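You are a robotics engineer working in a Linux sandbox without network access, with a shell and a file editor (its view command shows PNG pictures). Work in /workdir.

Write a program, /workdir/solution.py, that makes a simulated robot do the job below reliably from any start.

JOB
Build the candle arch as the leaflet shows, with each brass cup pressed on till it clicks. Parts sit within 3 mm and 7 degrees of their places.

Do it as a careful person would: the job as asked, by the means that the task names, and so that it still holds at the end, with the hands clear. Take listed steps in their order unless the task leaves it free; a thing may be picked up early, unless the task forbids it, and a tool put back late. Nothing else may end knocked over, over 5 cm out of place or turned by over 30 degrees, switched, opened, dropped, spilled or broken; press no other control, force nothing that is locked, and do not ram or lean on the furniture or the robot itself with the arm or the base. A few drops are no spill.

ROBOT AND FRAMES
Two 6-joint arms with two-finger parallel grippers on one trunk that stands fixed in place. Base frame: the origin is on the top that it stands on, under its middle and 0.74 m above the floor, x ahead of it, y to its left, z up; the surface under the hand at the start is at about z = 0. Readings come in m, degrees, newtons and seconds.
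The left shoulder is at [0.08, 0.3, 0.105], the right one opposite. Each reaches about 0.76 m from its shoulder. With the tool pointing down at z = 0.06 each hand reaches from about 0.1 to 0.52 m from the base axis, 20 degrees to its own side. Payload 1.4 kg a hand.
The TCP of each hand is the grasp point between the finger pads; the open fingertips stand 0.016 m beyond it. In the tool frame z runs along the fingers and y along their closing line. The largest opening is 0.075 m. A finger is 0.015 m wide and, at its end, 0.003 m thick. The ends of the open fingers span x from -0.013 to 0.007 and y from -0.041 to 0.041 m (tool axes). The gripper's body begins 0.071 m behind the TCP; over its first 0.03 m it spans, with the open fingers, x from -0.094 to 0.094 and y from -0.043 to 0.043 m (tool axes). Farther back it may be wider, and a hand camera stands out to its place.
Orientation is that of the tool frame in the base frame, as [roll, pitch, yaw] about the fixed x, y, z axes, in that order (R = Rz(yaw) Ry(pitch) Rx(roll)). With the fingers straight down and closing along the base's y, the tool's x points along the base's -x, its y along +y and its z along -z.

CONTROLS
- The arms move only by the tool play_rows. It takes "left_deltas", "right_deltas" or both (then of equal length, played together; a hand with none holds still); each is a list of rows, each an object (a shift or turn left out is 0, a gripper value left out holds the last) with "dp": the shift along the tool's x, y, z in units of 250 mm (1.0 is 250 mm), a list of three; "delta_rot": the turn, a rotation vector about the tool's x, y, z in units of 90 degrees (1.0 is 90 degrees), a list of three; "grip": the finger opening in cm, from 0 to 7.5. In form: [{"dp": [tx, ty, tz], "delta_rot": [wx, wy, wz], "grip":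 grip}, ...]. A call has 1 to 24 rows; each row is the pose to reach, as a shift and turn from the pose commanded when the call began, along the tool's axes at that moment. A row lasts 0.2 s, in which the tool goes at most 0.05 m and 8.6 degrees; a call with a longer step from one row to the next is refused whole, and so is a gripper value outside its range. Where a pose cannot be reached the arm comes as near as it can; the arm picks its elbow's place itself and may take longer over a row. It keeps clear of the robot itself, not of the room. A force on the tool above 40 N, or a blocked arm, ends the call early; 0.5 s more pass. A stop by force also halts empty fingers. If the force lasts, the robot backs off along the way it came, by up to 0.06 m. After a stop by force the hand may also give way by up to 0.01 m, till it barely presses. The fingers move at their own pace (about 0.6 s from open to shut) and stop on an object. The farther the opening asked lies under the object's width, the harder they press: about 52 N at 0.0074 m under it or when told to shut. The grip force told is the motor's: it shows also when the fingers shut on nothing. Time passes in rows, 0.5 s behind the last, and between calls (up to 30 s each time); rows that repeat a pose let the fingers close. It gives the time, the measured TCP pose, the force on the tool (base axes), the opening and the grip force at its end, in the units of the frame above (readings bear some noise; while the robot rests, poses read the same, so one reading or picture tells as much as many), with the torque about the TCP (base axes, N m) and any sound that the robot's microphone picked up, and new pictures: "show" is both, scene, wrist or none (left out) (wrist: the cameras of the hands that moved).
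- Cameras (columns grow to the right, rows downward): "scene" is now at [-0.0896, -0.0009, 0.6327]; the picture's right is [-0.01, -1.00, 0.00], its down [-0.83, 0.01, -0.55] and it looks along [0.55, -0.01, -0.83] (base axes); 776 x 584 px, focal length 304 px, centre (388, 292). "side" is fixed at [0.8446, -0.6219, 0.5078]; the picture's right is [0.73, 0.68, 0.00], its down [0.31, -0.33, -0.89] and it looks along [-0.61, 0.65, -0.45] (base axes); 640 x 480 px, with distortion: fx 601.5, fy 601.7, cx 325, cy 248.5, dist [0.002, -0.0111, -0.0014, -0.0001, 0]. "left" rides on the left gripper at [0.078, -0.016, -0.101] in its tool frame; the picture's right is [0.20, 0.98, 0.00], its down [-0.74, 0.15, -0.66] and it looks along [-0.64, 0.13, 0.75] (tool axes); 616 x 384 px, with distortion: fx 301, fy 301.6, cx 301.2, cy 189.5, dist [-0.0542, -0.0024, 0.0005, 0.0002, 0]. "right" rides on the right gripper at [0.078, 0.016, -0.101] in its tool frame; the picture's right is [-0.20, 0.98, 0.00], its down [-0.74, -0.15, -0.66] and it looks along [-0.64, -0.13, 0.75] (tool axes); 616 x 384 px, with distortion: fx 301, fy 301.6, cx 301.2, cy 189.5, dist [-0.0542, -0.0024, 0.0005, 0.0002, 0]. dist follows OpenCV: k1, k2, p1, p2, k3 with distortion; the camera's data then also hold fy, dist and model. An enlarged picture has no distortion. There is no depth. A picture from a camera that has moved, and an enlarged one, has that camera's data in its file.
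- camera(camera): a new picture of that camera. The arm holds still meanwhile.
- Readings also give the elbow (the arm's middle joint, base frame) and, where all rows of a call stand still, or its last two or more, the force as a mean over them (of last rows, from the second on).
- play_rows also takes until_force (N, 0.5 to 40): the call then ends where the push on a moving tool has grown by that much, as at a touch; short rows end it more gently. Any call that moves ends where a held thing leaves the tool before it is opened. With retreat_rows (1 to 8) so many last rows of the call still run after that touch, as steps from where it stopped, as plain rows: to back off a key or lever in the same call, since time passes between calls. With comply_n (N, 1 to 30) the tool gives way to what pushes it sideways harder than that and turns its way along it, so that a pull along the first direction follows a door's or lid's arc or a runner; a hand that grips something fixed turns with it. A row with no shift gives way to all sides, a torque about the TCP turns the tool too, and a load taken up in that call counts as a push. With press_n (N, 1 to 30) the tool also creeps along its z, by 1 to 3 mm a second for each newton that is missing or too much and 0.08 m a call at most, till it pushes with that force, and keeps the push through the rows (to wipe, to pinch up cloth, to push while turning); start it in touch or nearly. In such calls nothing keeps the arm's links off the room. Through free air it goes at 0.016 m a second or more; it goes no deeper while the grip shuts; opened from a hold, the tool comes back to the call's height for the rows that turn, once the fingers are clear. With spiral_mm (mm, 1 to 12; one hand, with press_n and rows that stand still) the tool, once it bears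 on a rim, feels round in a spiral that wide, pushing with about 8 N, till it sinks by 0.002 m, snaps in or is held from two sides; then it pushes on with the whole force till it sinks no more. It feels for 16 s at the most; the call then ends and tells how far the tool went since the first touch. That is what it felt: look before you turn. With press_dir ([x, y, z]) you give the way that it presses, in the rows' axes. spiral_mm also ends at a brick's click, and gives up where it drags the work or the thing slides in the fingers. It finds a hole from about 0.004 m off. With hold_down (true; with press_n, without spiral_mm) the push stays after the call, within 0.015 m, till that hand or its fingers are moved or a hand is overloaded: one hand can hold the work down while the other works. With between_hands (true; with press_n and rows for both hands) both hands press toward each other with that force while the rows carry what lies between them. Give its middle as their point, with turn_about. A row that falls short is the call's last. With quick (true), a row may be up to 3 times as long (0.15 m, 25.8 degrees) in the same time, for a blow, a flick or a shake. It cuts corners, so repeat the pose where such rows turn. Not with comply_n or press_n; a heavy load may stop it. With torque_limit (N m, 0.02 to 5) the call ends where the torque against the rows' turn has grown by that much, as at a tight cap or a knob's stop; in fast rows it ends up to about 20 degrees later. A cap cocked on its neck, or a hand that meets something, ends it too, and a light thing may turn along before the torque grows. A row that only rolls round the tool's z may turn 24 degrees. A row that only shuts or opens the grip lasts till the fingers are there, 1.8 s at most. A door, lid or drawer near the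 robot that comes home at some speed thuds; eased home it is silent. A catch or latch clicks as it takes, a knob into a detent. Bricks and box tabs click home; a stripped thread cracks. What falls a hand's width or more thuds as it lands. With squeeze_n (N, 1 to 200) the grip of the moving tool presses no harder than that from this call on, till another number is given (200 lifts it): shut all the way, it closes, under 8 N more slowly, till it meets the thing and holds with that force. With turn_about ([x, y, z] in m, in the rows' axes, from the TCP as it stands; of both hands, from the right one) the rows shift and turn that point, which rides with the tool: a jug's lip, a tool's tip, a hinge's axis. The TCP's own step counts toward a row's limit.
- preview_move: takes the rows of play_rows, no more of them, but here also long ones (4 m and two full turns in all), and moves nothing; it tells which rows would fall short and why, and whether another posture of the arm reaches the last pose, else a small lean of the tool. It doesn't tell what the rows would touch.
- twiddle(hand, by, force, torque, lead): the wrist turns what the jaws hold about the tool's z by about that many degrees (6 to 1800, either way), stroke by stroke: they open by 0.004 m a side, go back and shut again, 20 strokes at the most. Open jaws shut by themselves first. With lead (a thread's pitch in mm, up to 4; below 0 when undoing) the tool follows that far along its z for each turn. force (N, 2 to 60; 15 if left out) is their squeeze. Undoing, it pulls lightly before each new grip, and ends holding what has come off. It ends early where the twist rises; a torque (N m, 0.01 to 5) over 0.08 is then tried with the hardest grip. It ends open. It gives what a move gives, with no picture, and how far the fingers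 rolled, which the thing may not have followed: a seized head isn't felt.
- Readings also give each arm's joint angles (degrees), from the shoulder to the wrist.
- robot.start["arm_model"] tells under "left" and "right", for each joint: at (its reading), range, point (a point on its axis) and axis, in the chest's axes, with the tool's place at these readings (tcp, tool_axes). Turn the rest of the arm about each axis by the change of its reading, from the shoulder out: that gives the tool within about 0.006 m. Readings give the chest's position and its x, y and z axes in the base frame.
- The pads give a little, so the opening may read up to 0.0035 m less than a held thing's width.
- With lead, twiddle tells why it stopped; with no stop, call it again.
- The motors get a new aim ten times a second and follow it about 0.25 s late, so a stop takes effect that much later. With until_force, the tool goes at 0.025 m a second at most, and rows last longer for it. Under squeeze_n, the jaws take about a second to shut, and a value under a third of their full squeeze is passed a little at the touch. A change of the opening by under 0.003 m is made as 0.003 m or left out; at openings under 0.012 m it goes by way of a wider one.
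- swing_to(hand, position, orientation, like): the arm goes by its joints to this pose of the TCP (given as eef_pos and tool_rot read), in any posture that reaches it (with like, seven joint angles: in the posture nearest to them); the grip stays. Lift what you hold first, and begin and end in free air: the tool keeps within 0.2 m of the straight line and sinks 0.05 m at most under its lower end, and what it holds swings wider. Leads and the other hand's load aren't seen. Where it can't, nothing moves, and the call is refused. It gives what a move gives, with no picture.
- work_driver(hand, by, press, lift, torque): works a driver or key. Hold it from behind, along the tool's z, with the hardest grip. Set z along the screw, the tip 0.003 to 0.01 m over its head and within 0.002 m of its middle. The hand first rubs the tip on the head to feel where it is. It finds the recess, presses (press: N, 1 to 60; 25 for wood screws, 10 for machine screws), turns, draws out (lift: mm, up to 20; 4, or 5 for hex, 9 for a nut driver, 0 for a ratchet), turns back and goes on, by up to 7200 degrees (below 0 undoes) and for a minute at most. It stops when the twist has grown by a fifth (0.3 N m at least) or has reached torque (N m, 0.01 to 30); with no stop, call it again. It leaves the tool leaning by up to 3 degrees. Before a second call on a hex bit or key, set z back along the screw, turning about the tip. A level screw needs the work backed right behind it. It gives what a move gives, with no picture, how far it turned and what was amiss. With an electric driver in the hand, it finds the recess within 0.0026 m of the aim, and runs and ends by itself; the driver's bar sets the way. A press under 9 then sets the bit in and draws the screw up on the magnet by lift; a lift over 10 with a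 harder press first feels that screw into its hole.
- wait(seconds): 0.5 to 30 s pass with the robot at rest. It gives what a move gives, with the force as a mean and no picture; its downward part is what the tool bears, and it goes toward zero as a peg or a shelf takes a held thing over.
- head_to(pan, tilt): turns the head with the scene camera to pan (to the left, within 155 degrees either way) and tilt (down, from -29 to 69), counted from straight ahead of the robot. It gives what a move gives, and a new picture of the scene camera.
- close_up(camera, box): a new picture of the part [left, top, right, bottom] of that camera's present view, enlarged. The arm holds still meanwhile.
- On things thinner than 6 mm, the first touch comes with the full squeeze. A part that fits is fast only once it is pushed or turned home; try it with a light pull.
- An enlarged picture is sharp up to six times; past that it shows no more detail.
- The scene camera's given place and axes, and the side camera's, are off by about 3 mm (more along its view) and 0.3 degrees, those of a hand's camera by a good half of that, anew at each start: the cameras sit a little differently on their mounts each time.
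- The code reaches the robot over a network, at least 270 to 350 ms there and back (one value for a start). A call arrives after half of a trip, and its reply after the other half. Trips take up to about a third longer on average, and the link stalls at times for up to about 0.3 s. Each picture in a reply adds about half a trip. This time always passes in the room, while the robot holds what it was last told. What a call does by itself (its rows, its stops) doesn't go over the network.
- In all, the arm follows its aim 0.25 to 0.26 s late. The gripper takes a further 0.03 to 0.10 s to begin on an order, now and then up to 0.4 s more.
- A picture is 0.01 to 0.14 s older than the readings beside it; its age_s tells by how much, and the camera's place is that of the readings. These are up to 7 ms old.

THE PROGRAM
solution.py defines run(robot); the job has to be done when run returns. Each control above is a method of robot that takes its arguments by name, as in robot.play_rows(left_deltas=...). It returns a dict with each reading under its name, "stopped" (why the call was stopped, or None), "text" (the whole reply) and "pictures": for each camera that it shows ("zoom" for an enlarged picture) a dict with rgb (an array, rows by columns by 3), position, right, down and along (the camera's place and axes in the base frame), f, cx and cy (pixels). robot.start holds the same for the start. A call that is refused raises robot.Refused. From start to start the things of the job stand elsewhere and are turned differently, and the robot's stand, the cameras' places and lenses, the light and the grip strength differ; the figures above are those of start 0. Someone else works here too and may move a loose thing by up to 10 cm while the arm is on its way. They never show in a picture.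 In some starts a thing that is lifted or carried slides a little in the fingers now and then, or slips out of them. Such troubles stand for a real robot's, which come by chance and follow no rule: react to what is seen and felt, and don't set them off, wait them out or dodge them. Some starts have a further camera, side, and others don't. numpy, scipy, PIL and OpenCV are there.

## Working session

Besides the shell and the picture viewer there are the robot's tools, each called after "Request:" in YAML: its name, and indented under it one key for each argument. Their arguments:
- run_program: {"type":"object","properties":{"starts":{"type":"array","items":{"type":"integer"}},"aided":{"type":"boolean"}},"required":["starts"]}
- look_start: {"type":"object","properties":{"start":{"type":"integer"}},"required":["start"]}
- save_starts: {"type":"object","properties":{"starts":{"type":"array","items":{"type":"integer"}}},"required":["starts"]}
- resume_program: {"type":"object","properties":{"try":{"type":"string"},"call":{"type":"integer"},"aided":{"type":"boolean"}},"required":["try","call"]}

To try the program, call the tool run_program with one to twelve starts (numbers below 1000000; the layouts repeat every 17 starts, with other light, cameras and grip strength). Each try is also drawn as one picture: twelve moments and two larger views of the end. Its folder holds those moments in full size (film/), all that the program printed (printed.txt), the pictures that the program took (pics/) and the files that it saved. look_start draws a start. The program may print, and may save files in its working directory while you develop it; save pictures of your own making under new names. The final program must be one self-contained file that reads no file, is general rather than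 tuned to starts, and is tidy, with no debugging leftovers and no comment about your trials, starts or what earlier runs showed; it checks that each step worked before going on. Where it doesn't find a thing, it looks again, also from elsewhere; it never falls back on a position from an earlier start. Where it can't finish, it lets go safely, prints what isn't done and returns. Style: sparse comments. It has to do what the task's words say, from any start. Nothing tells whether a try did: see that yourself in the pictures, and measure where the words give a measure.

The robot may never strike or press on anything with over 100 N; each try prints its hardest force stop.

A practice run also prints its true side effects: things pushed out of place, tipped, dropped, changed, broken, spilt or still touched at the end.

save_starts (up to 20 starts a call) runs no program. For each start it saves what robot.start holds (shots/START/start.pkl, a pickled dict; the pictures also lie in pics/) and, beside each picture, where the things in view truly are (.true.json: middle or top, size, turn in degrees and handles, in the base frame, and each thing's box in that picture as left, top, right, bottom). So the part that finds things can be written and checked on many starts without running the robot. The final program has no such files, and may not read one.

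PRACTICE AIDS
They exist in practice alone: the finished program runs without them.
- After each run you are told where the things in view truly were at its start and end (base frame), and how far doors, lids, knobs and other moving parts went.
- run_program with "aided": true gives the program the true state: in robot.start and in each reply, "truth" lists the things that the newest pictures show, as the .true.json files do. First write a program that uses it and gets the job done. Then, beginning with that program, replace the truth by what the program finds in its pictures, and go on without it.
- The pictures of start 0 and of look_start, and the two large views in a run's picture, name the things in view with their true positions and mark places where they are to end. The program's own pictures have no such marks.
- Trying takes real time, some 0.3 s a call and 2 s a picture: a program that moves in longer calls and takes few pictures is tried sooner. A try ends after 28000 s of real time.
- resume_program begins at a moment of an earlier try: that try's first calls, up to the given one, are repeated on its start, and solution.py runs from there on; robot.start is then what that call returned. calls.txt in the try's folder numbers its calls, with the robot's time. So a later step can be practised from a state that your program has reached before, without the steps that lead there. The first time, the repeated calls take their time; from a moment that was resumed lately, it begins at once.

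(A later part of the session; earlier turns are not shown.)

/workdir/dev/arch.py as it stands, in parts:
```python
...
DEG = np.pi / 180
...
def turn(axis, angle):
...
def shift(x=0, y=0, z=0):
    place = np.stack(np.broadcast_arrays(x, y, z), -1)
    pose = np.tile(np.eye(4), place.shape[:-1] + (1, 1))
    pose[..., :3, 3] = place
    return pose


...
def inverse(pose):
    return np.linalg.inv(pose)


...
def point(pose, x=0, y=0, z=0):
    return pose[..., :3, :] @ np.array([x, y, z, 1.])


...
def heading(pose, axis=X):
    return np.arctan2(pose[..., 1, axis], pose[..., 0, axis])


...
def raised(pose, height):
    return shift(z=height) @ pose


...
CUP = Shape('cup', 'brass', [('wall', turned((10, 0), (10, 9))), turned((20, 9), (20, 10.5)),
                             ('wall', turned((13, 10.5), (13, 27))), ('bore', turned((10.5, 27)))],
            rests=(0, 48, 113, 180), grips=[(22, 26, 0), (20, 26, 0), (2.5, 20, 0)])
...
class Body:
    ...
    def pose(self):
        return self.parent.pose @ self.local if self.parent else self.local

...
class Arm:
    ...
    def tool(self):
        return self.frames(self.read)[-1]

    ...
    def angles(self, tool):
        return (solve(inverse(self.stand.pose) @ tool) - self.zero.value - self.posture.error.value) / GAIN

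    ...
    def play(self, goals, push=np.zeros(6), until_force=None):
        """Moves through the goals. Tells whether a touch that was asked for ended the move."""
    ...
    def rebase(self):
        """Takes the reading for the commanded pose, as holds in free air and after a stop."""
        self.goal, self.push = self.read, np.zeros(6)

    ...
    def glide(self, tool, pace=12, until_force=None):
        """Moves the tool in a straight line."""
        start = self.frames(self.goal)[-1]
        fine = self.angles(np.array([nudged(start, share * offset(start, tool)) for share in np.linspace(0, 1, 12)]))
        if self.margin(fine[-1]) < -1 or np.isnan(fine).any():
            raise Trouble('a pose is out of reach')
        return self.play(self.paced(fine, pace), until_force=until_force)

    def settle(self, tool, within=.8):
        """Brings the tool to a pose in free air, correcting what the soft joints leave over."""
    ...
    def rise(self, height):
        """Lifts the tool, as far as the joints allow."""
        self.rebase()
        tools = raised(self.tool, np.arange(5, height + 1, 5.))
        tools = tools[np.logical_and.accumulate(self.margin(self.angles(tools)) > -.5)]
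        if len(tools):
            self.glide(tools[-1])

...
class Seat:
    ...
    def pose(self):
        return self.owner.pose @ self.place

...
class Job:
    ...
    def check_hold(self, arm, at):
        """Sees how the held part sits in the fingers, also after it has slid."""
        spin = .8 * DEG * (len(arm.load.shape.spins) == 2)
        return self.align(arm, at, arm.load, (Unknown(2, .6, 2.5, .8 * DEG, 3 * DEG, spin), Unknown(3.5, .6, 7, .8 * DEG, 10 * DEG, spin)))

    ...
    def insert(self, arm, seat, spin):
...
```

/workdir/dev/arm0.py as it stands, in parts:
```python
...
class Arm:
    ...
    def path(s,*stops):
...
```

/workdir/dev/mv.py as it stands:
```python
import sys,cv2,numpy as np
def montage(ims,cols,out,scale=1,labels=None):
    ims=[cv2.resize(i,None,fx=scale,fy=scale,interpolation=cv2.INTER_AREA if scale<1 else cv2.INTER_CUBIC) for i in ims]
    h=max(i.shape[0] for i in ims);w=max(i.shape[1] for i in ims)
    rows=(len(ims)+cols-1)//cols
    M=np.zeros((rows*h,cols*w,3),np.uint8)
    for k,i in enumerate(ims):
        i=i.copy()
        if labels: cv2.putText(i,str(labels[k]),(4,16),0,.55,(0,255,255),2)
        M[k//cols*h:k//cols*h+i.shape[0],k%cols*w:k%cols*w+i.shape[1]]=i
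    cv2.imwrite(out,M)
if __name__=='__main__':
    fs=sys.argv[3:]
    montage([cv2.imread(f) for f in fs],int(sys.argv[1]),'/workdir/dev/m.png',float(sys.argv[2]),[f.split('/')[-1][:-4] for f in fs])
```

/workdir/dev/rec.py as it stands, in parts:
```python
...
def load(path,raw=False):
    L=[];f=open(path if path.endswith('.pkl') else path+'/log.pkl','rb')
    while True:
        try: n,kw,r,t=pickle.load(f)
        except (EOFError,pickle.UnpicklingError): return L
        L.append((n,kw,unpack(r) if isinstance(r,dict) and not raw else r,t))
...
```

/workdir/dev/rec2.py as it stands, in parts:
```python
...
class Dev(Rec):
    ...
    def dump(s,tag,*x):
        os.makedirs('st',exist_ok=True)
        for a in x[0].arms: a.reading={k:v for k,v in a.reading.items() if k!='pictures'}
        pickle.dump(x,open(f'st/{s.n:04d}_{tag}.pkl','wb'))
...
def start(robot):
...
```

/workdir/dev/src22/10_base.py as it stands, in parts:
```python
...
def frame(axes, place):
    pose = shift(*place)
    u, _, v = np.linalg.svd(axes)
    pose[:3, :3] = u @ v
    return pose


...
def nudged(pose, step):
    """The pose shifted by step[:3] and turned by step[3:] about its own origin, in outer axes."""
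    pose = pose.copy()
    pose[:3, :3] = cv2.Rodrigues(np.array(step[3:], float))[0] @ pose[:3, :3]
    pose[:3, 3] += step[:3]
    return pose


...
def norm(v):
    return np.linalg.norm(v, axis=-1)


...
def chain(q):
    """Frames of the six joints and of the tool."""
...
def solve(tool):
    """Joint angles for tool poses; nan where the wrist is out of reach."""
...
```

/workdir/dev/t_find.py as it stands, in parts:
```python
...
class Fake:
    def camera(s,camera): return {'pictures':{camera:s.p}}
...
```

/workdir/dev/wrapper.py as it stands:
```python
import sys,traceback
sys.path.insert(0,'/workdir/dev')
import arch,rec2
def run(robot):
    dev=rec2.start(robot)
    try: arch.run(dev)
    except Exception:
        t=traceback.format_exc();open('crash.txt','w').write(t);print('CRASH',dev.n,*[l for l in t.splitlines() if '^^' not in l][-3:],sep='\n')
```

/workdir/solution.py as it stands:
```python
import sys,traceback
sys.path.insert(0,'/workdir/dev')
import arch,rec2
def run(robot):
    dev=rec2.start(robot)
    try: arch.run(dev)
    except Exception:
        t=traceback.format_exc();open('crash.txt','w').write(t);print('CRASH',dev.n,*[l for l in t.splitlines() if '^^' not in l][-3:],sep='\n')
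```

```bash
cd /workdir
cat > dev/exp_dwell.py <<'E'
import sys,traceback,pickle,builtins,time,json,collections
sys.path.insert(0,'/workdir/dev')
import arch,rec2,tools,numpy as np
from arch import *
R=np.random.default_rng()
DUMP='/workdir/runs/022_start153/st/0208_align.pkl'
CFG=json.load(open('/workdir/dev/dwell.json'))
def cols(r):
    T=r.get('truth',[]);return np.array([[*np.array(x['centre'])*1000,x['tilt']] for x in T if 'column' in x['name'] or 'foot' in x['name']])
def run(robot):
    rec2.Dev.dump=lambda *a:None
    dev=rec2.start(robot);T0=time.time()
    job,arm,*_=pickle.load(open(DUMP,'rb'))
    job.robot=dev
    for a in job.arms: a.robot=dev;a.reading=robot.start
    seat=[s for s in job.seats if s.shape is CUP][0];P=arch.print
    spin=turn(Z,heading(inverse(seat.pose)@arm.tool@arm.in_hand))
    where=lambda: point(inverse(seat.pose)@arm.tool@arm.in_hand)
    count=collections.Counter();t0=robot.start['time']
    def end(why):
        line=f"{why} | {dict(count)} | sim {arm.reading['time']-t0:.0f} real {time.time()-T0:.0f}"
        builtins.print(line);open('/workdir/dev/dwell.log','a').write(line+'\n')
    try:
        k=0
        while arm.reading['time']-t0<CFG['T']:
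            name=R.choice(list(CFG['modes']));m=CFG['modes'][name];r=R.uniform(*m['r']);a=R.uniform(0,2*np.pi);b=R.uniform(0,2*np.pi)
            extra=turn(Z,R.uniform(-12,12)*DEG);tilt=turn(Z,b)@turn(X,m.get('tilt',0)*DEG)@turn(Z,-b)
            over=lambda h,r=r,tilt=tilt: seat.pose@shift(r*np.cos(a),r*np.sin(a),h)@tilt@spin@extra@inverse(arm.in_hand)
            if k%CFG['aim']==0:
                arm.settle(over(16,0,np.eye(4)),1.2);job.check_hold(arm,point(seat.pose,z=27));dev.camera(camera='scene');arm.play([arm.goal])
            k+=1
            arm.settle(over(10),.7);base=cols(arm.reading);arm.rebase();top=arm.tool;h0=where()[2]
            q=lambda hs: arm.angles(raised(top,np.array(hs,float)-h0))
            def check(tag):
                now=cols(arm.reading);d=now-base if now.shape==base.shape else np.zeros((1,4))
                P('DWELL',name,tag,round(r,1),where().round(1),arm.force,d[1].round() if len(d)>1 else '',arm.reading.get('heard',''))
                if abs(np.delete(d,1,0)[:,:3]).max()>3.5 or abs(d[1,2])>2.5:
                    end(f"JOLT {name} {tag} r {r:.1f} at {where().round(1)} F {arm.force} {d[:,:3].round().astype(int).tolist()}");return True
            if m.get('first'):
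                arm.play(q(m['first']),until_force=5);count['entry']+=1
                if check('entry'): return
                if where()[2]>5: arm.rise(10);k=0;continue
            for j in range(m['calls']):
                if m['rows']: arm.play(q(m['rows']))
                else: arm.reading=dev.wait(seconds=5.3)
                count[name]+=1
                if check(j): return
                if where()[2]>5 and m['rows'] and m['rows'][-1]<4: count[name+' blocked']+=1;k=0;break
            arm.rebase();arm.glide(raised(arm.tool,12-where()[2]))
            if check('exit'): return
        end('none')
    except Exception:
        t=traceback.format_exc();open('crash.txt','w').write(t);end('CRASH '+t.splitlines()[-1])
E
python3 - <<'E'
import json
first=[8,7,6,5,4,3,2]
json.dump({'T':900,'aim':4,'modes':{
 'hover':{'r':[1,1.6],'first':first,'calls':6,'rows':[2.5,3,4,4.3,4,3,2,1.7]*3},
 'shoulder':{'r':[1,1.6],'first':first,'calls':4,'rows':[5,8,10,9,7,5,3,2.5]*3}}},open('/workdir/dev/dwell.json','w'))
E
cp dev/exp_dwell.py solution.py
```

```text
(no output)
```

Request:
resume_program:
  try: "022_start153"
  call: 208
  aided: true

```text
start 153: the program ran to its end; ended at 1290 s after 286 calls; force stops 1, the hardest at 40 N; side effects: arch cup0 is still touched; picture: runs/031_start153/film.png
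truly, at the start (base frame, m): candle arch foot middle [0.35, 0.021, 0.014], turned -85.0 degrees; short column middle [0.396, 0.473, 0.027], turned 143.0 degrees; medium column middle [0.328, 0.192, 0.029], turned 3.0 degrees; tall column middle [0.34, 0.345, 0.06], turned -90.0 degrees; medium column middle [0.367, 0.265, 0.047], turned 146.0 degrees; short column middle [0.239, 0.215, 0.027], turned 50.0 degrees; wooden heart middle [0.272, 0.425, 0.034], turned -90.0 degrees; wooden star middle [0.272, 0.345, 0.039], turned -90.0 degrees; wooden heart middle [0.272, 0.265, 0.034], turned -90.0 degrees; arch candle middle [0.422, -0.187, 0.052], turned -93.0 degrees; arch candle middle [0.419, -0.235, 0.052], turned -93.0 degrees; arch candle middle [0.417, -0.283, 0.052], turned -93.0 degrees; arch candle middle [0.414, -0.331, 0.052], turned -93.0 degrees; arch candle middle [0.412, -0.379, 0.052], turned -93.0 degrees; brass candle cup middle [0.279, -0.194, 0.022], turned -93.0 degrees; brass candle cup middle [0.16, -0.371, 0.014], turned -97.0 degrees
truly, at the end (base frame, m): candle arch foot middle [0.353, 0.008, 0.014], turned -79.0 degrees; short column middle [0.346, 0.129, 0.039], turned 62.0 degrees; medium column middle [0.497, -0.013, 0.011], turned -156.0 degrees; tall column middle [0.477, -0.04, 0.011], turned -169.0 degrees; medium column middle [0.404, 0.085, 0.03], turned 74.0 degrees; short column middle [0.393, -0.106, 0.039], turned -51.0 degrees; wooden heart middle [0.272, 0.425, 0.034], turned -90.0 degrees; wooden star middle [0.272, 0.345, 0.039], turned -90.0 degrees; wooden heart middle [0.272, 0.265, 0.034], turned -90.0 degrees; arch candle middle [0.422, -0.187, 0.052], turned -93.0 degrees; arch candle middle [0.419, -0.235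, 0.052], turned -93.0 degrees; arch candle middle [0.417, -0.283, 0.052], turned -93.0 degrees; arch candle middle [0.414, -0.331, 0.052], turned -93.0 degrees; arch candle middle [0.412, -0.379, 0.052], turned -93.0 degrees; brass candle cup middle [0.352, 0.14, 0.08], turned -58.0 degrees; brass candle cup middle [0.16, -0.371, 0.014], turned -97.0 degrees
CRASH arch.Trouble: the left arm was stopped: stopped in row 24 (left hand): the force on the tool passed its limit at 40 N (the readings are from after the stop); the commanded pose is now the measured one | {'entry': 27, 'shoulder': 35, 'hover': 78} | sim 849 real 1614
```

```bash
cd /workdir; cp dev/wrapper.py solution.py; tail -22 runs/031_start153/dbg.txt | cut -c1-200; grep -c DWELL runs/031_start153/dbg.txt; grep DWELL runs/031_start153/dbg.txt | awk 'NR%6==0' | cut -c1-140
```

```text
c255 DWELL shoulder entry 1.2 [ 0.6 -0.6  1.8] [-0.2  0.6  0.3] [0. 0. 0. 0.] 
c256 DWELL shoulder 0 1.2 [ 0.9 -0.9  2.6] [-0.2  0.2  0.6] [0. 0. 0. 0.] 
c257 DWELL shoulder 1 1.2 [ 0.9 -0.9  2.9] [ 0.5 -0.3 -0.2] [0. 0. 0. 0.] 
c258 DWELL shoulder 2 1.2 [ 0.4 -1.   2.9] [-0.9 -1.  -0.2] [0. 0. 0. 1.] 
c259 DWELL shoulder 3 1.2 [ 0.8 -0.9  3.2] [0.  0.2 0.8] [0. 0. 0. 0.] 
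c260 DWELL shoulder exit 1.2 [ 1.1 -0.4 11.3] [ 0.3  0.3 -0.2] [0. 0. 0. 0.] 
c264 DWELL hover entry 1.2 [0.1 1.8 6.7] [-0.6  0.6 -0.8] [0. 0. 0. 0.] 
c268   near 0.68 [ 0.5  0.1 -0.1 -0.   0.5  0. ] far 0.68 [ 0.5  0.1 -0.1 -0.   0.6  0. ]
c268     [fit c268] true-est [-0.5  0.4 -0.2] tilt 1 est 0
c273 DWELL hover entry 1.6 [-0.6 -0.6  2.7] [-0.1  0.1  0.5] [-1.  0.  0.  1.] 
c274 DWELL hover 0 1.6 [-1.5 -0.9  1.9] [ 0.3 -0.9  0.1] [-1.  1.  0.  2.] 
c275 DWELL hover 1 1.6 [-0.5 -0.9  2.2] [1.  0.1 0.5] [-1.  1.  0.  1.] 
c276 DWELL hover 2 1.6 [-0.6 -1.4  1.7] [ 0.3 -0.5  0.7] [-2.  1.  0.  1.] 
c277 DWELL hover 3 1.6 [-0.8 -0.4  1.7] [ 0.7 -0.6  1.4] [-1.  1.  0.  0.] 
c278 DWELL hover 4 1.6 [-0.4 -0.5  2.3] [ 0.4 -0.1  0.3] [-1.  1.  0.  0.] 
c279 DWELL hover 5 1.6 [-0.8 -0.6  2.5] [0.6 1.  0.8] [-1.  1.  0.  1.] 
c280 DWELL hover exit 1.6 [-0.7  0.5 10.4] [ 0.7 -0.5 -1.8] [-1.  1.  0.  0.] 
c282 DWELL shoulder entry 1.5 [-0.5 -2.8  2.6] [-0.1  0.8 -0.7] [-1. -1.  0.  4.] 
c283 DWELL shoulder 0 1.5 [-0.2 -2.5  2.4] [-0.2 -0.2  0. ] [-1. -1.  0.  2.] 
c284 DWELL shoulder 1 1.5 [-0.  -1.8  3.7] [0.1 0.2 0.5] [-1. -1.  0.  2.] 
c285 DWELL shoulder 2 1.5 [ 0.2 -2.2  3. ] [0.9 0.1 1.2] [-1. -1.  0.  2.] 
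c286   !! None stopped in row 24 (left hand): the force on the tool passed its limit at 40 N (the readings are from after the stop); the commanded pose is now the measured one
161
c13 DWELL shoulder exit 1.1 [-1.6 -0.8 11.2] [-0.5  1.  -1.3] [0. 0. 0. 0.] 
c21 DWELL hover 4 1.4 [-0.5  0.1  1.5] [0.3 0.5 0.4] [-1.  0.  0.  0.] 
c28 DWELL hover 2 1.4 [0.4 0.1 1. ] [0.7 0.3 0.7] [0. 0. 0. 1.] 
c48 DWELL shoulder entry 1.0 [1.3 1.6 7.3] [-0.9  1.  -0.9] [1. 0. 0. 0.] 
c62 DWELL shoulder exit 1.2 [-0.9  1.8 11.3] [-0.2  0.  -0.7] [-1.  0.  0.  0.] 
c72 DWELL shoulder exit 1.5 [ 0.6 -1.  11.4] [ 0.3  0.4 -1.3] [0. 0. 0. 0.] 
c79 DWELL shoulder exit 1.6 [ 1.9  1.2 10.9] [ 0.   0.2 -1.8] [ 0. -1.  0.  0.] 
c95 DWELL shoulder 3 1.1 [1.5 0.9 2.8] [0.5 0.4 0.5] [0. 0. 0. 3.] 
c105 DWELL shoulder 3 1.1 [ 0.3 -0.1  3. ] [0.  0.5 1.3] [0. 0. 0. 0.] 
c114 DWELL hover 3 1.3 [0.7 0.5 1.9] [-0.4 -0.4 -0.6] [0. 0. 0. 1.] 
c122 DWELL hover 1 1.0 [0.6 0.8 1.9] [-0.1  0.1  1. ] [ 0. -1.  0.  2.] 
c136 DWELL hover entry 1.4 [ 1.4 -1.   2.4] [ 0.3 -0.6  0.3] [0. 0. 0. 1.] 
c142 DWELL hover 5 1.4 [ 0.5 -0.1  1.9] [1.  1.1 0.2] [0. 0. 0. 0.] 
c160 DWELL hover 2 1.0 [-0.2  0.1  2.3] [ 0.5 -0.5 -0.5] [-1.  0.  0.  0.] 
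c167 DWELL hover 0 1.3 [-0.2 -0.6  2.3] [-0.3  0.5  0.1] [0. 0. 0. 1.] 
c173 DWELL hover exit 1.3 [-1.1 -1.3 12.3] [-0.2 -0.1 -1.3] [-1.  0.  0.  0.] 
c183 DWELL hover 4 1.4 [-0.   1.1  1.9] [ 0.  -0.7 -0.2] [1. 0. 0. 1.] 
c193 DWELL shoulder 2 1.2 [0.5 0.6 2.9] [-0.5  0.7  1.8] [1. 0. 0. 1.] 
c208 DWELL hover 2 1.5 [ 1.1 -0.   0.7] [-0.7  0.6  0. ] [ 0. -1.  0.  1.] 
c217 DWELL hover 0 1.6 [-0.6  1.1  1. ] [ 0.3  0.8 -0.1] [0. 0. 0. 1.] 
c223 DWELL hover exit 1.6 [ 0.   1.9 10.7] [ 0.4  0.8 -0.9] [-1.  0.  0.  0.] 
c232 DWELL hover 4 1.1 [ 1.8 -0.5  2.1] [-0.4 -0.4  0.8] [ 1. -1.  0.  1.] 
c240 DWELL hover 2 1.5 [ 0.3 -2.6  1.6] [-0.6 -0.1  1. ] [-2.  0.  0.  2.] 
c256 DWELL shoulder 0 1.2 [ 0.9 -0.9  2.6] [-0.2  0.2  0.6] [0. 0. 0. 0.] 
c273 DWELL hover entry 1.6 [-0.6 -0.6  2.7] [-0.1  0.1  0.5] [-1.  0.  0.  1.] 
c279 DWELL hover 5 1.6 [-0.8 -0.6  2.5] [0.6 1.  0.8] [-1.  1.  0.  1.] 
```

```bash
cd /workdir/dev; export OMP_NUM_THREADS=1 OPENBLAS_NUM_THREADS=1
cat > drift.py <<'E'
from tools import *
import re
for run in sorted(glob.glob('../runs/030_*')):
    rows=[l.split() for l in open(run+'/dbg.txt') if ' ENTRY ' in l]
    for how in('slow','fast'):
        D=np.array([[float(x) for x in r[3:10]] for r in rows if r[2]==how]);D=D[D[:,6]<4]
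        d=D[:,4:6]-D[:,1:3]
        print(run[8:],how,len(D),'drift mean',d.mean(0).round(2),'sd',d.std(0).round(2),'|d| pct',np.percentile(norm(d),[50,90]).round(1),'end z',D[:,6].mean().round(1),D[:,6].std().round(1))
# joint errors against the tracked command
def track(run,hand):
    L=load(run,raw=True);side=1 if hand=='left' else -1;home=shift(60,300*side);out=[]
    def pose(r): return frame(Rotation.from_euler('xyz',r[hand+'_tool_rot'],degrees=True).as_matrix(),np.array(r[hand+'_eef_pos'])*1000)
    cmd=pose(L[0][2]);seg=0
    for i,(n,k,r,t) in enumerate(L):
        if n!='play_rows' or not isinstance(r,dict): continue
        rows=k.get(hand+'_deltas')
        if not rows: continue
        w=rows[-1];cmd=cmd@nudged(np.eye(4),np.r_[np.array(w['dp'])*250,np.array(w['delta_rot'])*90*DEG])
        if r['stopped']: cmd=pose(r);seg+=1
        out.append((i,seg,r['time'],len(rows),solve(inverse(home)@cmd),solve(inverse(home)@pose(r)),point(pose(r))-point(cmd)))
    return out
if __name__=='__main__':
    O=track('../runs/031_start153','left') if 0 else track('../runs/030_start175','right')
    for a,b in zip(O[150:200],O[151:]): print(b[0],b[1],b[2],b[3],'dcmd',((b[4]-a[4])/DEG).round(2),'err',((b[5]-b[4])/DEG).round(2),b[6].round(1))
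E
python3 drift.py
```

```text
030_start171 slow 56 drift mean [-0.27  0.24] sd [0.81 0.87] |d| pct [0.9 2. ] end z 1.9 0.7
030_start171 fast 42 drift mean [-0.56  0.2 ] sd [0.74 0.79] |d| pct [1.  1.7] end z 1.4 0.6
030_start173 slow 11 drift mean [ 0.08 -0.34] sd [0.48 0.45] |d| pct [0.4 1.3] end z 1.5 1.0
030_start173 fast 5 drift mean [0.18 0.26] sd [0.59 0.15] |d| pct [0.5 1. ] end z 0.6 0.3
030_start174 slow 18 drift mean [ 0.03 -0.17] sd [0.43 0.52] |d| pct [0.5 1. ] end z 1.8 0.6
030_start174 fast 9 drift mean [0.29 0.42] sd [0.45 0.54] |d| pct [0.8 1.2] end z 1.5 0.5
030_start175 slow 78 drift mean [0.38 0.28] sd [0.77 1.11] |d| pct [1.2 2.2] end z 1.7 0.6
030_start175 fast 81 drift mean [0.44 0.46] sd [0.82 0.99] |d| pct [1.  2.2] end z 1.4 0.7
030_start181 slow 12 drift mean [-0.25 -0.07] sd [1.04 0.71] |d| pct [1.  1.8] end z 2.3 0.8
030_start181 fast 15 drift mean [-1.11 -0.26] sd [1.22 0.79] |d| pct [1.1 3. ] end z 1.5 0.6
030_start182 slow 36 drift mean [ 0.24 -0.44] sd [0.95 0.79] |d| pct [1. 2.] end z 2.5 0.7
030_start182 fast 29 drift mean [-0.04 -0.68] sd [1.29 0.97] |d| pct [1.2 2.5] end z 2.3 0.8
```

```bash
cd /workdir/dev; export OMP_NUM_THREADS=1 OPENBLAS_NUM_THREADS=1; cat > drift2.py <<'E'
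import io,contextlib
with contextlib.redirect_stdout(io.StringIO()):
    from drift import *
O=track('../runs/030_start175','left');print(len(O))
for a,b in zip(O[400:450],O[401:]): print(b[0],b[1],b[2],b[3],'dcmd',((b[4]-a[4])/DEG).round(2),'err',((b[5]-b[4])/DEG).round(2),b[6].round(1))
E
python3 drift2.py
```

```text
1415
507 13 707.1 1 dcmd [-0.18  0.28  1.19 -1.71 -0.56  0.5 ] err [-0.07  0.26 -0.51  0.78  0.18 -0.33] [-0.8  0.3  0.2]
508 13 708.1 1 dcmd [ 0.26 -0.34  0.32 -0.36  0.53 -0.38] err [-0.11  0.42 -0.4   0.99 -0.1  -0.02] [-2.3  0.3 -1.7]
509 13 709.2 1 dcmd [-0.08  0.08 -0.23 -0.21 -0.31  0.09] err [-0.06  0.24 -0.32  0.94  0.16 -0.05] [-1.8  1.3 -1.2]
510 13 710.6 2 dcmd [0. 0. 0. 0. 0. 0.] err [-0.03  0.08 -0.11  0.6   0.14 -0.03] [-1.4  1.2 -0.9]
511 13 711.9 1 dcmd [ 0.08 -0.25 -2.16  2.63 -0.05  0.18] err [-0.18  0.03  0.24  0.17  0.23 -0.28] [-1.8  0.3 -2. ]
512 13 712.9 1 dcmd [-2.55  1.32 -1.42  1.55  5.01 -0.58] err [-0.21 -0.14  0.19 -0.01  0.16 -0.17] [-1.2 -0.3 -0.3]
513 13 714.0 1 dcmd [ 0.14  0.02  0.17  0.19 -0.58  0.45] err [-0.28 -0.07  0.16  0.17  0.44 -0.3 ] [-1.5  0.2 -0.8]
514 13 715.0 1 dcmd [ 0.02 -0.23 -0.21 -0.48  0.35 -0.51] err [-0.17  0.21 -0.26  0.63  0.09 -0.1 ] [-1.6  0.1 -0.8]
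515 13 716.0 1 dcmd [-0.18 -0.12  0.65 -0.16  0.04  0.44] err [-0.13  0.28 -0.41  0.74  0.16 -0.25] [-1.2  0.2 -0.4]
516 13 717.2 2 dcmd [-0.03  0.31  1.94 -2.1   0.01 -0.18] err [ 0.01  0.08 -0.49  0.17 -0.22 -0.14] [ 0.8 -1.4  2.2]
517 13 718.3 1 dcmd [ 0.08 -0.29 -2.26  2.58 -0.1   0.17] err [-0.05  0.37  0.05  0.11 -0.21 -0.3 ] [-1.1 -0.7 -2.7]
518 13 719.3 1 dcmd [ 2.21 -1.03  1.18 -1.51 -4.42  0.01] err [ 0.02  0.37 -0.46  0.92  0.34 -0.08] [-0.7  1.7 -1. ]
519 13 720.4 1 dcmd [-0.14  0.    0.39 -0.52 -0.3  -0.53] err [ 0.    0.36 -0.19  0.59  0.34 -0.01] [-0.5  1.6 -2. ]
520 13 721.7 2 dcmd [-0.02  0.31  1.8  -1.96  0.09 -0.02] err [ 0.08  0.12 -0.22  0.3   0.22  0.06] [0.6 1.1 0.1]
521 13 722.7 1 dcmd [ 0.08 -0.32 -2.34  2.68 -0.09  0.19] err [ 0.06  0.31  0.34 -0.28  0.28 -0.08] [ 0.5  1.  -3.5]
522 13 723.8 1 dcmd [ 0.1   0.63 -0.64  0.47 -0.01  0.43] err [-0.25  0.16  0.05 -0.09  0.44 -0.43] [-0.2 -0.7 -1.1]
523 13 724.8 1 dcmd [ 0.31 -0.11  0.41 -0.49 -0.16  0.2 ] err [-0.23  0.21 -0.06  0.36  0.43 -0.52] [-1.2  0.1 -1.5]
524 13 726.0 2 dcmd [-0.08  0.25  2.02 -2.17  0.1  -0.17] err [-0.27 -0.09 -0.05  0.35  0.44 -0.37] [-1.4  0.1  0.2]
525 13 727.0 1 dcmd [ 0.08 -0.32 -2.35  2.68 -0.1   0.17] err [-0.19  0.23  0.16 -0.1   0.51 -0.49] [-0.2 -0.  -2.2]
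526 13 728.2 1 dcmd [-1.54 -3.56  4.69 -4.42  3.2   0.12] err [-0.11  0.09  0.04  0.62  0.15 -0.6 ] [-2.4  0.9 -2. ]
527 13 729.2 1 dcmd [-0.05  0.32 -0.15 -0.38  0.06  0.1 ] err [-0.1   0.03  0.05  0.88 -0.04 -0.66] [-3.6  1.  -2.2]
528 13 730.4 2 dcmd [-0.01  0.2   2.03 -2.11  0.01 -0.16] err [-0.35 -0.13 -0.06  0.43  0.14 -0.63] [-2.5 -1.   0.3]
529 13 731.5 1 dcmd [ 0.08 -0.35 -2.2   2.57 -0.12  0.17] err [-0.19  0.08  0.22  0.12  0.18 -0.68] [-1.8 -0.2 -2.1]
530 13 732.5 1 dcmd [ 1.54  3.42 -5.38  5.36 -3.11  0.1 ] err [ 0.04  0.13 -0.03  0.07  0.16 -0.37] [ 0.2  0.4 -0.7]
531 13 733.5 1 dcmd [-0.26 -0.38  0.41 -0.01  0.51 -0.62] err [ 0.2   0.2  -0.1   0.14 -0.19  0.17] [ 0.4  0.7 -0.8]
535 13 736.6 1 dcmd [ 0.  0. -0. -0.  0.  0.] err [ 0.19  0.19 -0.06  0.12 -0.19  0.16] [ 0.3  0.7 -0.9]
536 13 737.8 1 dcmd [-0.15  0.59  0.69 -1.    0.07 -0.24] err [ 0.05  0.11 -0.37  0.79 -0.16 -0.16] [-1.4  0.6  0.3]
537 13 738.8 1 dcmd [ 0.19 -0.25  0.32 -0.38 -0.24  0.64] err [-0.14  0.4  -0.62  1.08  0.06 -0.47] [-1.8 -0.  -0.4]
538 13 740.1 2 dcmd [-0.07  0.34  2.07 -2.24  0.09 -0.17] err [-0.25  0.28 -0.63  0.64  0.11 -0.38] [-0.7 -1.4  1.1]
539 13 741.1 1 dcmd [ 0.08 -0.34 -2.48  2.84 -0.11  0.18] err [-0.21  0.26  0.26 -0.14  0.15 -0.45] [-1.  -0.8 -2.9]
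540 13 742.1 1 dcmd [ 0.35 -0.23  0.58 -0.39 -0.25  0.1 ] err [-0.27  0.27 -0.24  0.29  0.38 -0.39] [-0.5 -0.7 -0.7]
541 13 743.1 1 dcmd [ 0.06 -0.01  0.38 -0.13 -0.14 -0.38] err [-0.11  0.34 -0.6   0.74  0.38 -0.08] [-0.   0.4  0.3]
542 13 744.1 1 dcmd [-0.21 -0.07  0.36 -0.45  0.01  0.11] err [-0.21  0.36 -0.76  1.04  0.39 -0.37] [-0.9  0.   0.7]
543 13 745.1 1 dcmd [ 0.22 -0.01  0.16 -0.3  -0.03  0.4 ] err [-0.31  0.21 -0.42  0.51  0.44 -0.67] [-0.8 -0.9  0.4]
544 13 746.5 2 dcmd [ 0. -0.  0.  0. -0.  0.] err [-0.1   0.06  0.09  0.17  0.11 -0.33] [-1.2  0.1 -1.2]
545 13 747.8 2 dcmd [ 0.  0.  0. -0.  0.  0.] err [-0.03  0.19 -0.21  0.35  0.13 -0.36] [-0.4  0.1 -0.4]
546 13 748.9 1 dcmd [-0.29 -0.15  1.82 -2.08  0.42 -0.63] err [-0.48  0.38 -0.52  0.72  0.47 -0.42] [-1.5 -1.3 -0.4]
547 13 749.9 1 dcmd [ 0.56 -0.19  0.29 -0.36 -0.99  0.7 ] err [-0.3   0.5  -0.63  1.    0.49 -0.43] [-1.3 -0.1 -0.9]
548 13 751.4 2 dcmd [0. 0. 0. 0. 0. 0.] err [-0.12  0.24 -0.28  0.63  0.44 -0.36] [-0.8  0.8 -0.8]
549 13 752.4 1 dcmd [ 0.03 -0.2  -2.59  2.97 -0.01  0.02] err [-0.33  0.25  0.2  -0.25  0.49 -0.46] [-0.3 -1.  -2.3]
550 13 753.4 1 dcmd [-2.47  1.9  -1.78  1.97  4.89 -0.78] err [-0.22  0.24 -0.35  0.25 -0.05 -0.29] [-0.6 -1.8  0.3]
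551 13 754.4 1 dcmd [-0.03 -0.28  0.64 -0.78  0.19  0.47] err [-0.28  0.52 -0.84  0.88  0.06 -0.74] [-1.  -1.9  0.5]
552 13 755.7 2 dcmd [0. 0. 0. 0. 0. 0.] err [-0.18  0.42 -0.49  0.64  0.06 -0.75] [-1.1 -1.1 -0.6]
553 13 757.4 2 dcmd [-0.  0. -0.  0.  0. -0.] err [-0.21  0.35 -0.4   0.6   0.06 -0.44] [-1.3 -0.9 -0.7]
554 13 758.5 1 dcmd [ 2.21 -1.36  3.6  -4.04 -4.67 -0.17] err [-0.3   0.38 -0.39  0.72  0.65 -0.34] [-1.   0.4 -1.2]
555 13 759.9 2 dcmd [-0.  0. -0.  0.  0. -0.] err [-0.1   0.38 -0.27  0.6   0.25 -0.34] [-1.   0.5 -1.7]
556 13 761.1 2 dcmd [ 0.02 -0.21 -2.72  3.11 -0.01  0.17] err [-0.08  0.49 -0.4   0.37  0.27 -0.23] [ 0.4 -0.2 -1.1]
557 13 762.1 1 dcmd [-0.11 -0.03  0.81 -1.05  0.39 -0.39] err [-0.12  0.51 -0.63  0.92  0.04 -0.22] [-1.1 -0.3 -0.7]
558 13 764.9 10 dcmd [-0.02  0.33  1.92 -2.09  0.01 -0.01] err [-0.08  0.2  -0.44  1.07  0.07 -0.26] [-2.1  0.8 -0.3]
559 13 766.0 1 dcmd [ 0.08 -0.37 -2.54  2.94 -0.11  0.2 ] err [-0.13  0.49 -0.39  0.41  0.17 -0.45] [-0.2 -0.7 -1.2]
```

```bash
cd /workdir/dev; export OMP_NUM_THREADS=1 OPENBLAS_NUM_THREADS=1; cat > drift3.py <<'E'
import io,contextlib
with contextlib.redirect_stdout(io.StringIO()):
    from drift import *
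import pickle
try: ALL=pickle.load(open('drift.pkl','rb'))
except Exception:
    ALL={}
    for run in sorted(glob.glob('../runs/030_*')+glob.glob('../runs/021_*')):
        for hand in('left','right'): ALL[run[8:],hand]=track(run,hand)
    pickle.dump(ALL,open('drift.pkl','wb'))
if __name__=='__main__':
  for key,O in ALL.items():
    if len(O)<300: continue
    R=np.array([(norm(point(chain(b[4])[-1])-point(chain(a[4])[-1])),abs(b[4]-a[4]).max()/DEG,b[3],(b[4]-a[4])[0]/DEG,((b[5]-b[4])-(a[5]-a[4]))[0]/DEG,(a[5]-a[4])[0]/DEG) for a,b in zip(O,O[1:]) if a[1]==b[1]])
    R=R[abs(R[:,3])<.12]
    s=''
    for lo,hi in((0,.01),(.01,1),(1,2),(2,4),(4,8),(8,16),(16,60)):
        k=(R[:,0]>=lo)&(R[:,0]<hi)
        s+=f' [{lo}-{hi}] {k.sum()}: {R[k,4].std():.3f}' if k.sum()>3 else ''
    k=(R[:,0]>6)&(R[:,0]<14)
    for lo,hi in((1,3),(6,14)):
        kk=k&(R[:,2]>=lo)&(R[:,2]<hi)
        if kk.sum()>5: s+=f' | rows{lo}+ {kk.sum()}: {R[kk,4].std():.3f}'
    print(key,s)
E
python3 drift3.py
```

```text
('021_start143', 'left')  [0-0.01] 57: 0.099 [1-2] 6: 0.077 [2-4] 7: 0.072 [4-8] 21: 0.108 [8-16] 14: 0.105 [16-60] 28: 0.106 | rows1+ 12: 0.118 | rows6+ 10: 0.082
('021_start149', 'left')  [0-0.01] 47: 0.099 [0.01-1] 5: 0.098 [1-2] 7: 0.144 [2-4] 13: 0.086 [4-8] 12: 0.087 [8-16] 22: 0.124 [16-60] 32: 0.173 | rows1+ 14: 0.110 | rows6+ 12: 0.097
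('021_start150', 'left')  [0-0.01] 43: 0.091 [2-4] 11: 0.066 [4-8] 16: 0.124 [8-16] 14: 0.134 [16-60] 28: 0.125 | rows1+ 13: 0.149 | rows6+ 9: 0.137
('030_start171', 'right')  [0-0.01] 169: 0.084 [0.01-1] 12: 0.103 [1-2] 51: 0.106 [2-4] 55: 0.107 [4-8] 48: 0.103 [8-16] 240: 0.105 [16-60] 11: 0.158 | rows1+ 208: 0.105 | rows6+ 48: 0.104
('030_start174', 'left')  [0-0.01] 54: 0.091 [1-2] 8: 0.090 [2-4] 15: 0.090 [4-8] 10: 0.055 [8-16] 68: 0.090 [16-60] 19: 0.119 | rows1+ 50: 0.072 | rows6+ 21: 0.092
('030_start175', 'left')  [0-0.01] 190: 0.104 [0.01-1] 7: 0.121 [1-2] 57: 0.148 [2-4] 53: 0.115 [4-8] 52: 0.119 [8-16] 362: 0.126 [16-60] 17: 0.181 | rows1+ 315: 0.125 | rows6+ 64: 0.134
('030_start181', 'left')  [0-0.01] 54: 0.119 [1-2] 8: 0.128 [2-4] 10: 0.070 [4-8] 13: 0.136 [8-16] 66: 0.143 [16-60] 16: 0.168 | rows1+ 57: 0.148 | rows6+ 13: 0.104
('030_start182', 'left')  [0-0.01] 46: 0.084 [1-2] 9: 0.087 [2-4] 17: 0.076 [4-8] 16: 0.135 [8-16] 36: 0.075 [16-60] 23: 0.090 | rows1+ 31: 0.108 | rows6+ 13: 0.082
('030_start182', 'right')  [0-0.01] 52: 0.073 [0.01-1] 5: 0.103 [1-2] 19: 0.066 [2-4] 29: 0.072 [4-8] 36: 0.067 [8-16] 93: 0.074 | rows1+ 103: 0.071 | rows6+ 12: 0.053
```

```bash
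cd /workdir/dev; export OMP_NUM_THREADS=1 OPENBLAS_NUM_THREADS=1; cat > clear.py <<'E'
from tools import *
import re
from scipy.optimize import least_squares
D=[];seg=0
for l in open('../runs/031_start153/dbg.txt'):
    if ' near ' in l: seg+=1
    if 'DWELL' not in l or 'exit' in l: continue
    g=[np.array(x.split(),float) for x in re.findall(r'\[([^\]]*)\]',l)]
    if g[0][2]<4.2: D.append((seg,*g[0],*g[2]))
D=np.array(D);print(len(D),seg)
segs=np.unique(D[:,0]);idx=np.searchsorted(segs,D[:,0])
def res(p):
    b=p[2:].reshape(-1,2);r=norm(D[:,1:3]-b[idx])
    return np.r_[np.minimum(np.maximum(0,r-p[0])*p[1],2.6)-D[:,7],.5*b.ravel()]
s=least_squares(res,np.r_[.3,1.2,np.zeros(2*len(segs))],loss='soft_l1');print(s.x[:2].round(2),s.x[2:].round(1).reshape(-1,2).tolist(),s.fun[:len(D)].std())
r=norm(D[:,1:3]-s.x[2:].reshape(-1,2)[idx])
for lo in np.arange(0,3,.3):
    k=(r>=lo)&(r<lo+.3);print(round(lo,1),k.sum(),np.bincount(D[k,7].astype(int),minlength=4))
from drift3 import ALL
for key in [('030_start171','right'),('030_start175','left'),('030_start182','right')]:
    O=ALL[key];out=[]
    for lag in(1,2,3,5,8):
        d=[((O[i+lag][5]-O[i+lag][4])-(O[i][5]-O[i][4]))[0]/DEG for i in range(len(O)-lag) if O[i][1]==O[i+lag][1] and abs(O[i+lag][4]-O[i][4])[0]<4*DEG]
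        out.append(round(np.std(d),3))
    print(key,out)
E
python3 clear.py 2>&1 | tail -18
```

```text
134 9
[0.26 0.93] [[0.1, 0.8], [0.2, 0.6], [-1.0, -0.1], [0.8, -0.4], [0.2, -0.1], [-0.2, -0.6], [0.9, -0.4], [-0.0, 0.2]] 0.5914520793823226
0.0 2 [2 0 0 0]
0.3 15 [13  2  0  0]
0.6 18 [ 7 11  0  0]
0.9 17 [6 9 1 1]
1.2 22 [ 3 16  3  0]
1.5 18 [ 2 12  3  1]
1.8 20 [ 0  7 12  1]
2.1 11 [0 3 6 2]
2.4 6 [0 1 4 1]
2.7 4 [0 0 3 1]
('030_start171', 'right') [np.float64(0.138), np.float64(0.157), np.float64(0.168), np.float64(0.184), np.float64(0.178)]
('030_start175', 'left') [np.float64(0.147), np.float64(0.182), np.float64(0.197), np.float64(0.216), np.float64(0.22)]
('030_start182', 'right') [np.float64(0.089), np.float64(0.103), np.float64(0.104), np.float64(0.107), np.float64(0.131)]
```

```bash
cd /workdir; grep -h 'aim cup' runs/02[0-2]_*/dbg.txt | awk '{print $6}' | tr -d '],' | sort -n | awk '{b=int($1*5)/5; h[b]++} END{for(k in h) print k,h[k]}' | sort -n; echo; sed -n 128,141p runs/030_start171/dbg.txt | cut -c1-220; echo; sed -n 116,126p runs/030_start181/dbg.txt | cut -c1-220
```

```text
0 3
0.4 5
0.6 70
0.8 3

c69   lengths [101, 25, 18]
c69 plan short column left 57 cost 2.3 direct
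c72   near 0.89 [-0.   0.2 -0.4  0.5 -0.4  0. ] far 0.89 [ 0.1  0.2 -0.5  0.6 -0.5  0. ]
c72     [fit c72] true-est [-0.5 -0.9  0.4] tilt 0 est 0
c72 seize short column [360.9 328.8  34.6] moved [ 0.5  0.1 -0.4] share [0.85, 0.89] q [ 23. -12.  37.  44. -33.  52.] open 12.0
c76   gap 20.5 miss [ 0.1  0.4 -0.2] force [-0.2 -0.3 -0.1]
c81   near 0.81 [0.8 0.2 0.9 0.3 0.  0. ] far 0.81 [0.9 0.2 0.8 0.4 0.1 0. ]
c81     [fit c81] true-est [-0.3 -0.8  0.6] tilt 1 est 0
c81 aim short column share [[0.81, 0.0], [0.89, 0.97], [0.89, 0.97]] hold [0.8 0.2 0.8 0.4 0.1 0. ] foot [ 0.7 -0.9] at [ 1.3 -4.7 44.4] q [-61.  38. -27.  40.  -3.  -2.]
c86   near 0.76 [ 0.2  0.1 -0.1 -0.2 -0.1  0. ] far 0.76 [ 0.3  0.1 -0.1 -0.2 -0.1  0. ]
c86     [fit c86] true-est [-1.2 -0.9 -0.2] tilt 0 est 0
c86 aim short column share [[0.76, 0.0], [0.88, 0.96], [0.88, 0.96]] hold [ 0.2  0.1 -0.1 -0.1 -0.1  0. ] foot [-0.1  0.3] at [-1.   0.7 24.2] q [-60.  38. -22.  35.  -3.  -2.]
c90 Trying again, since the left hand does not get to its place.
c98 fixture foot [2.14 2.14 0.55]

c41    BEST cup [ 87.8 -74.6  13.8] 0 [(0.43, 26.1, 0), (0.42, 20.6, 2), (0.4, 18.5, 15), (0.39, 16.9, 1)] 23
c41    filled -0.03 4 [ 65. -81.  60.]
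c41     fit cup [ 269.7 -160.1   19.2] 109 -170 0.13 0.13 5.3
c41     fit cup [ 269.1 -161.1   20. ] 107 -171 0.21 0.21 4.8
c41    BEST cup [ 269.1 -161.1   20. ] 107 [(0.21, -0.8, 107), (0.13, -1.8, 109)] 2
c41    filled -0.02 6 [ 282. -179.   10.]
c41 search: missing ['cup'] looks at [[269.0, -161.0, 20.0]]
c42   !! None stopped in row 9 (right hand): the arm was blocked; the commanded pose is now the measured one
c42 Trying again, since the right arm was stopped: stopped in row 9 (right hand): the arm was blocked; the commanded pose is now the measured one.
c49 fixture foot [1.95 0.47 1.95]
c49 fixture wood tray [2.59 0.79 0.73 1.42 2.6 ]
```

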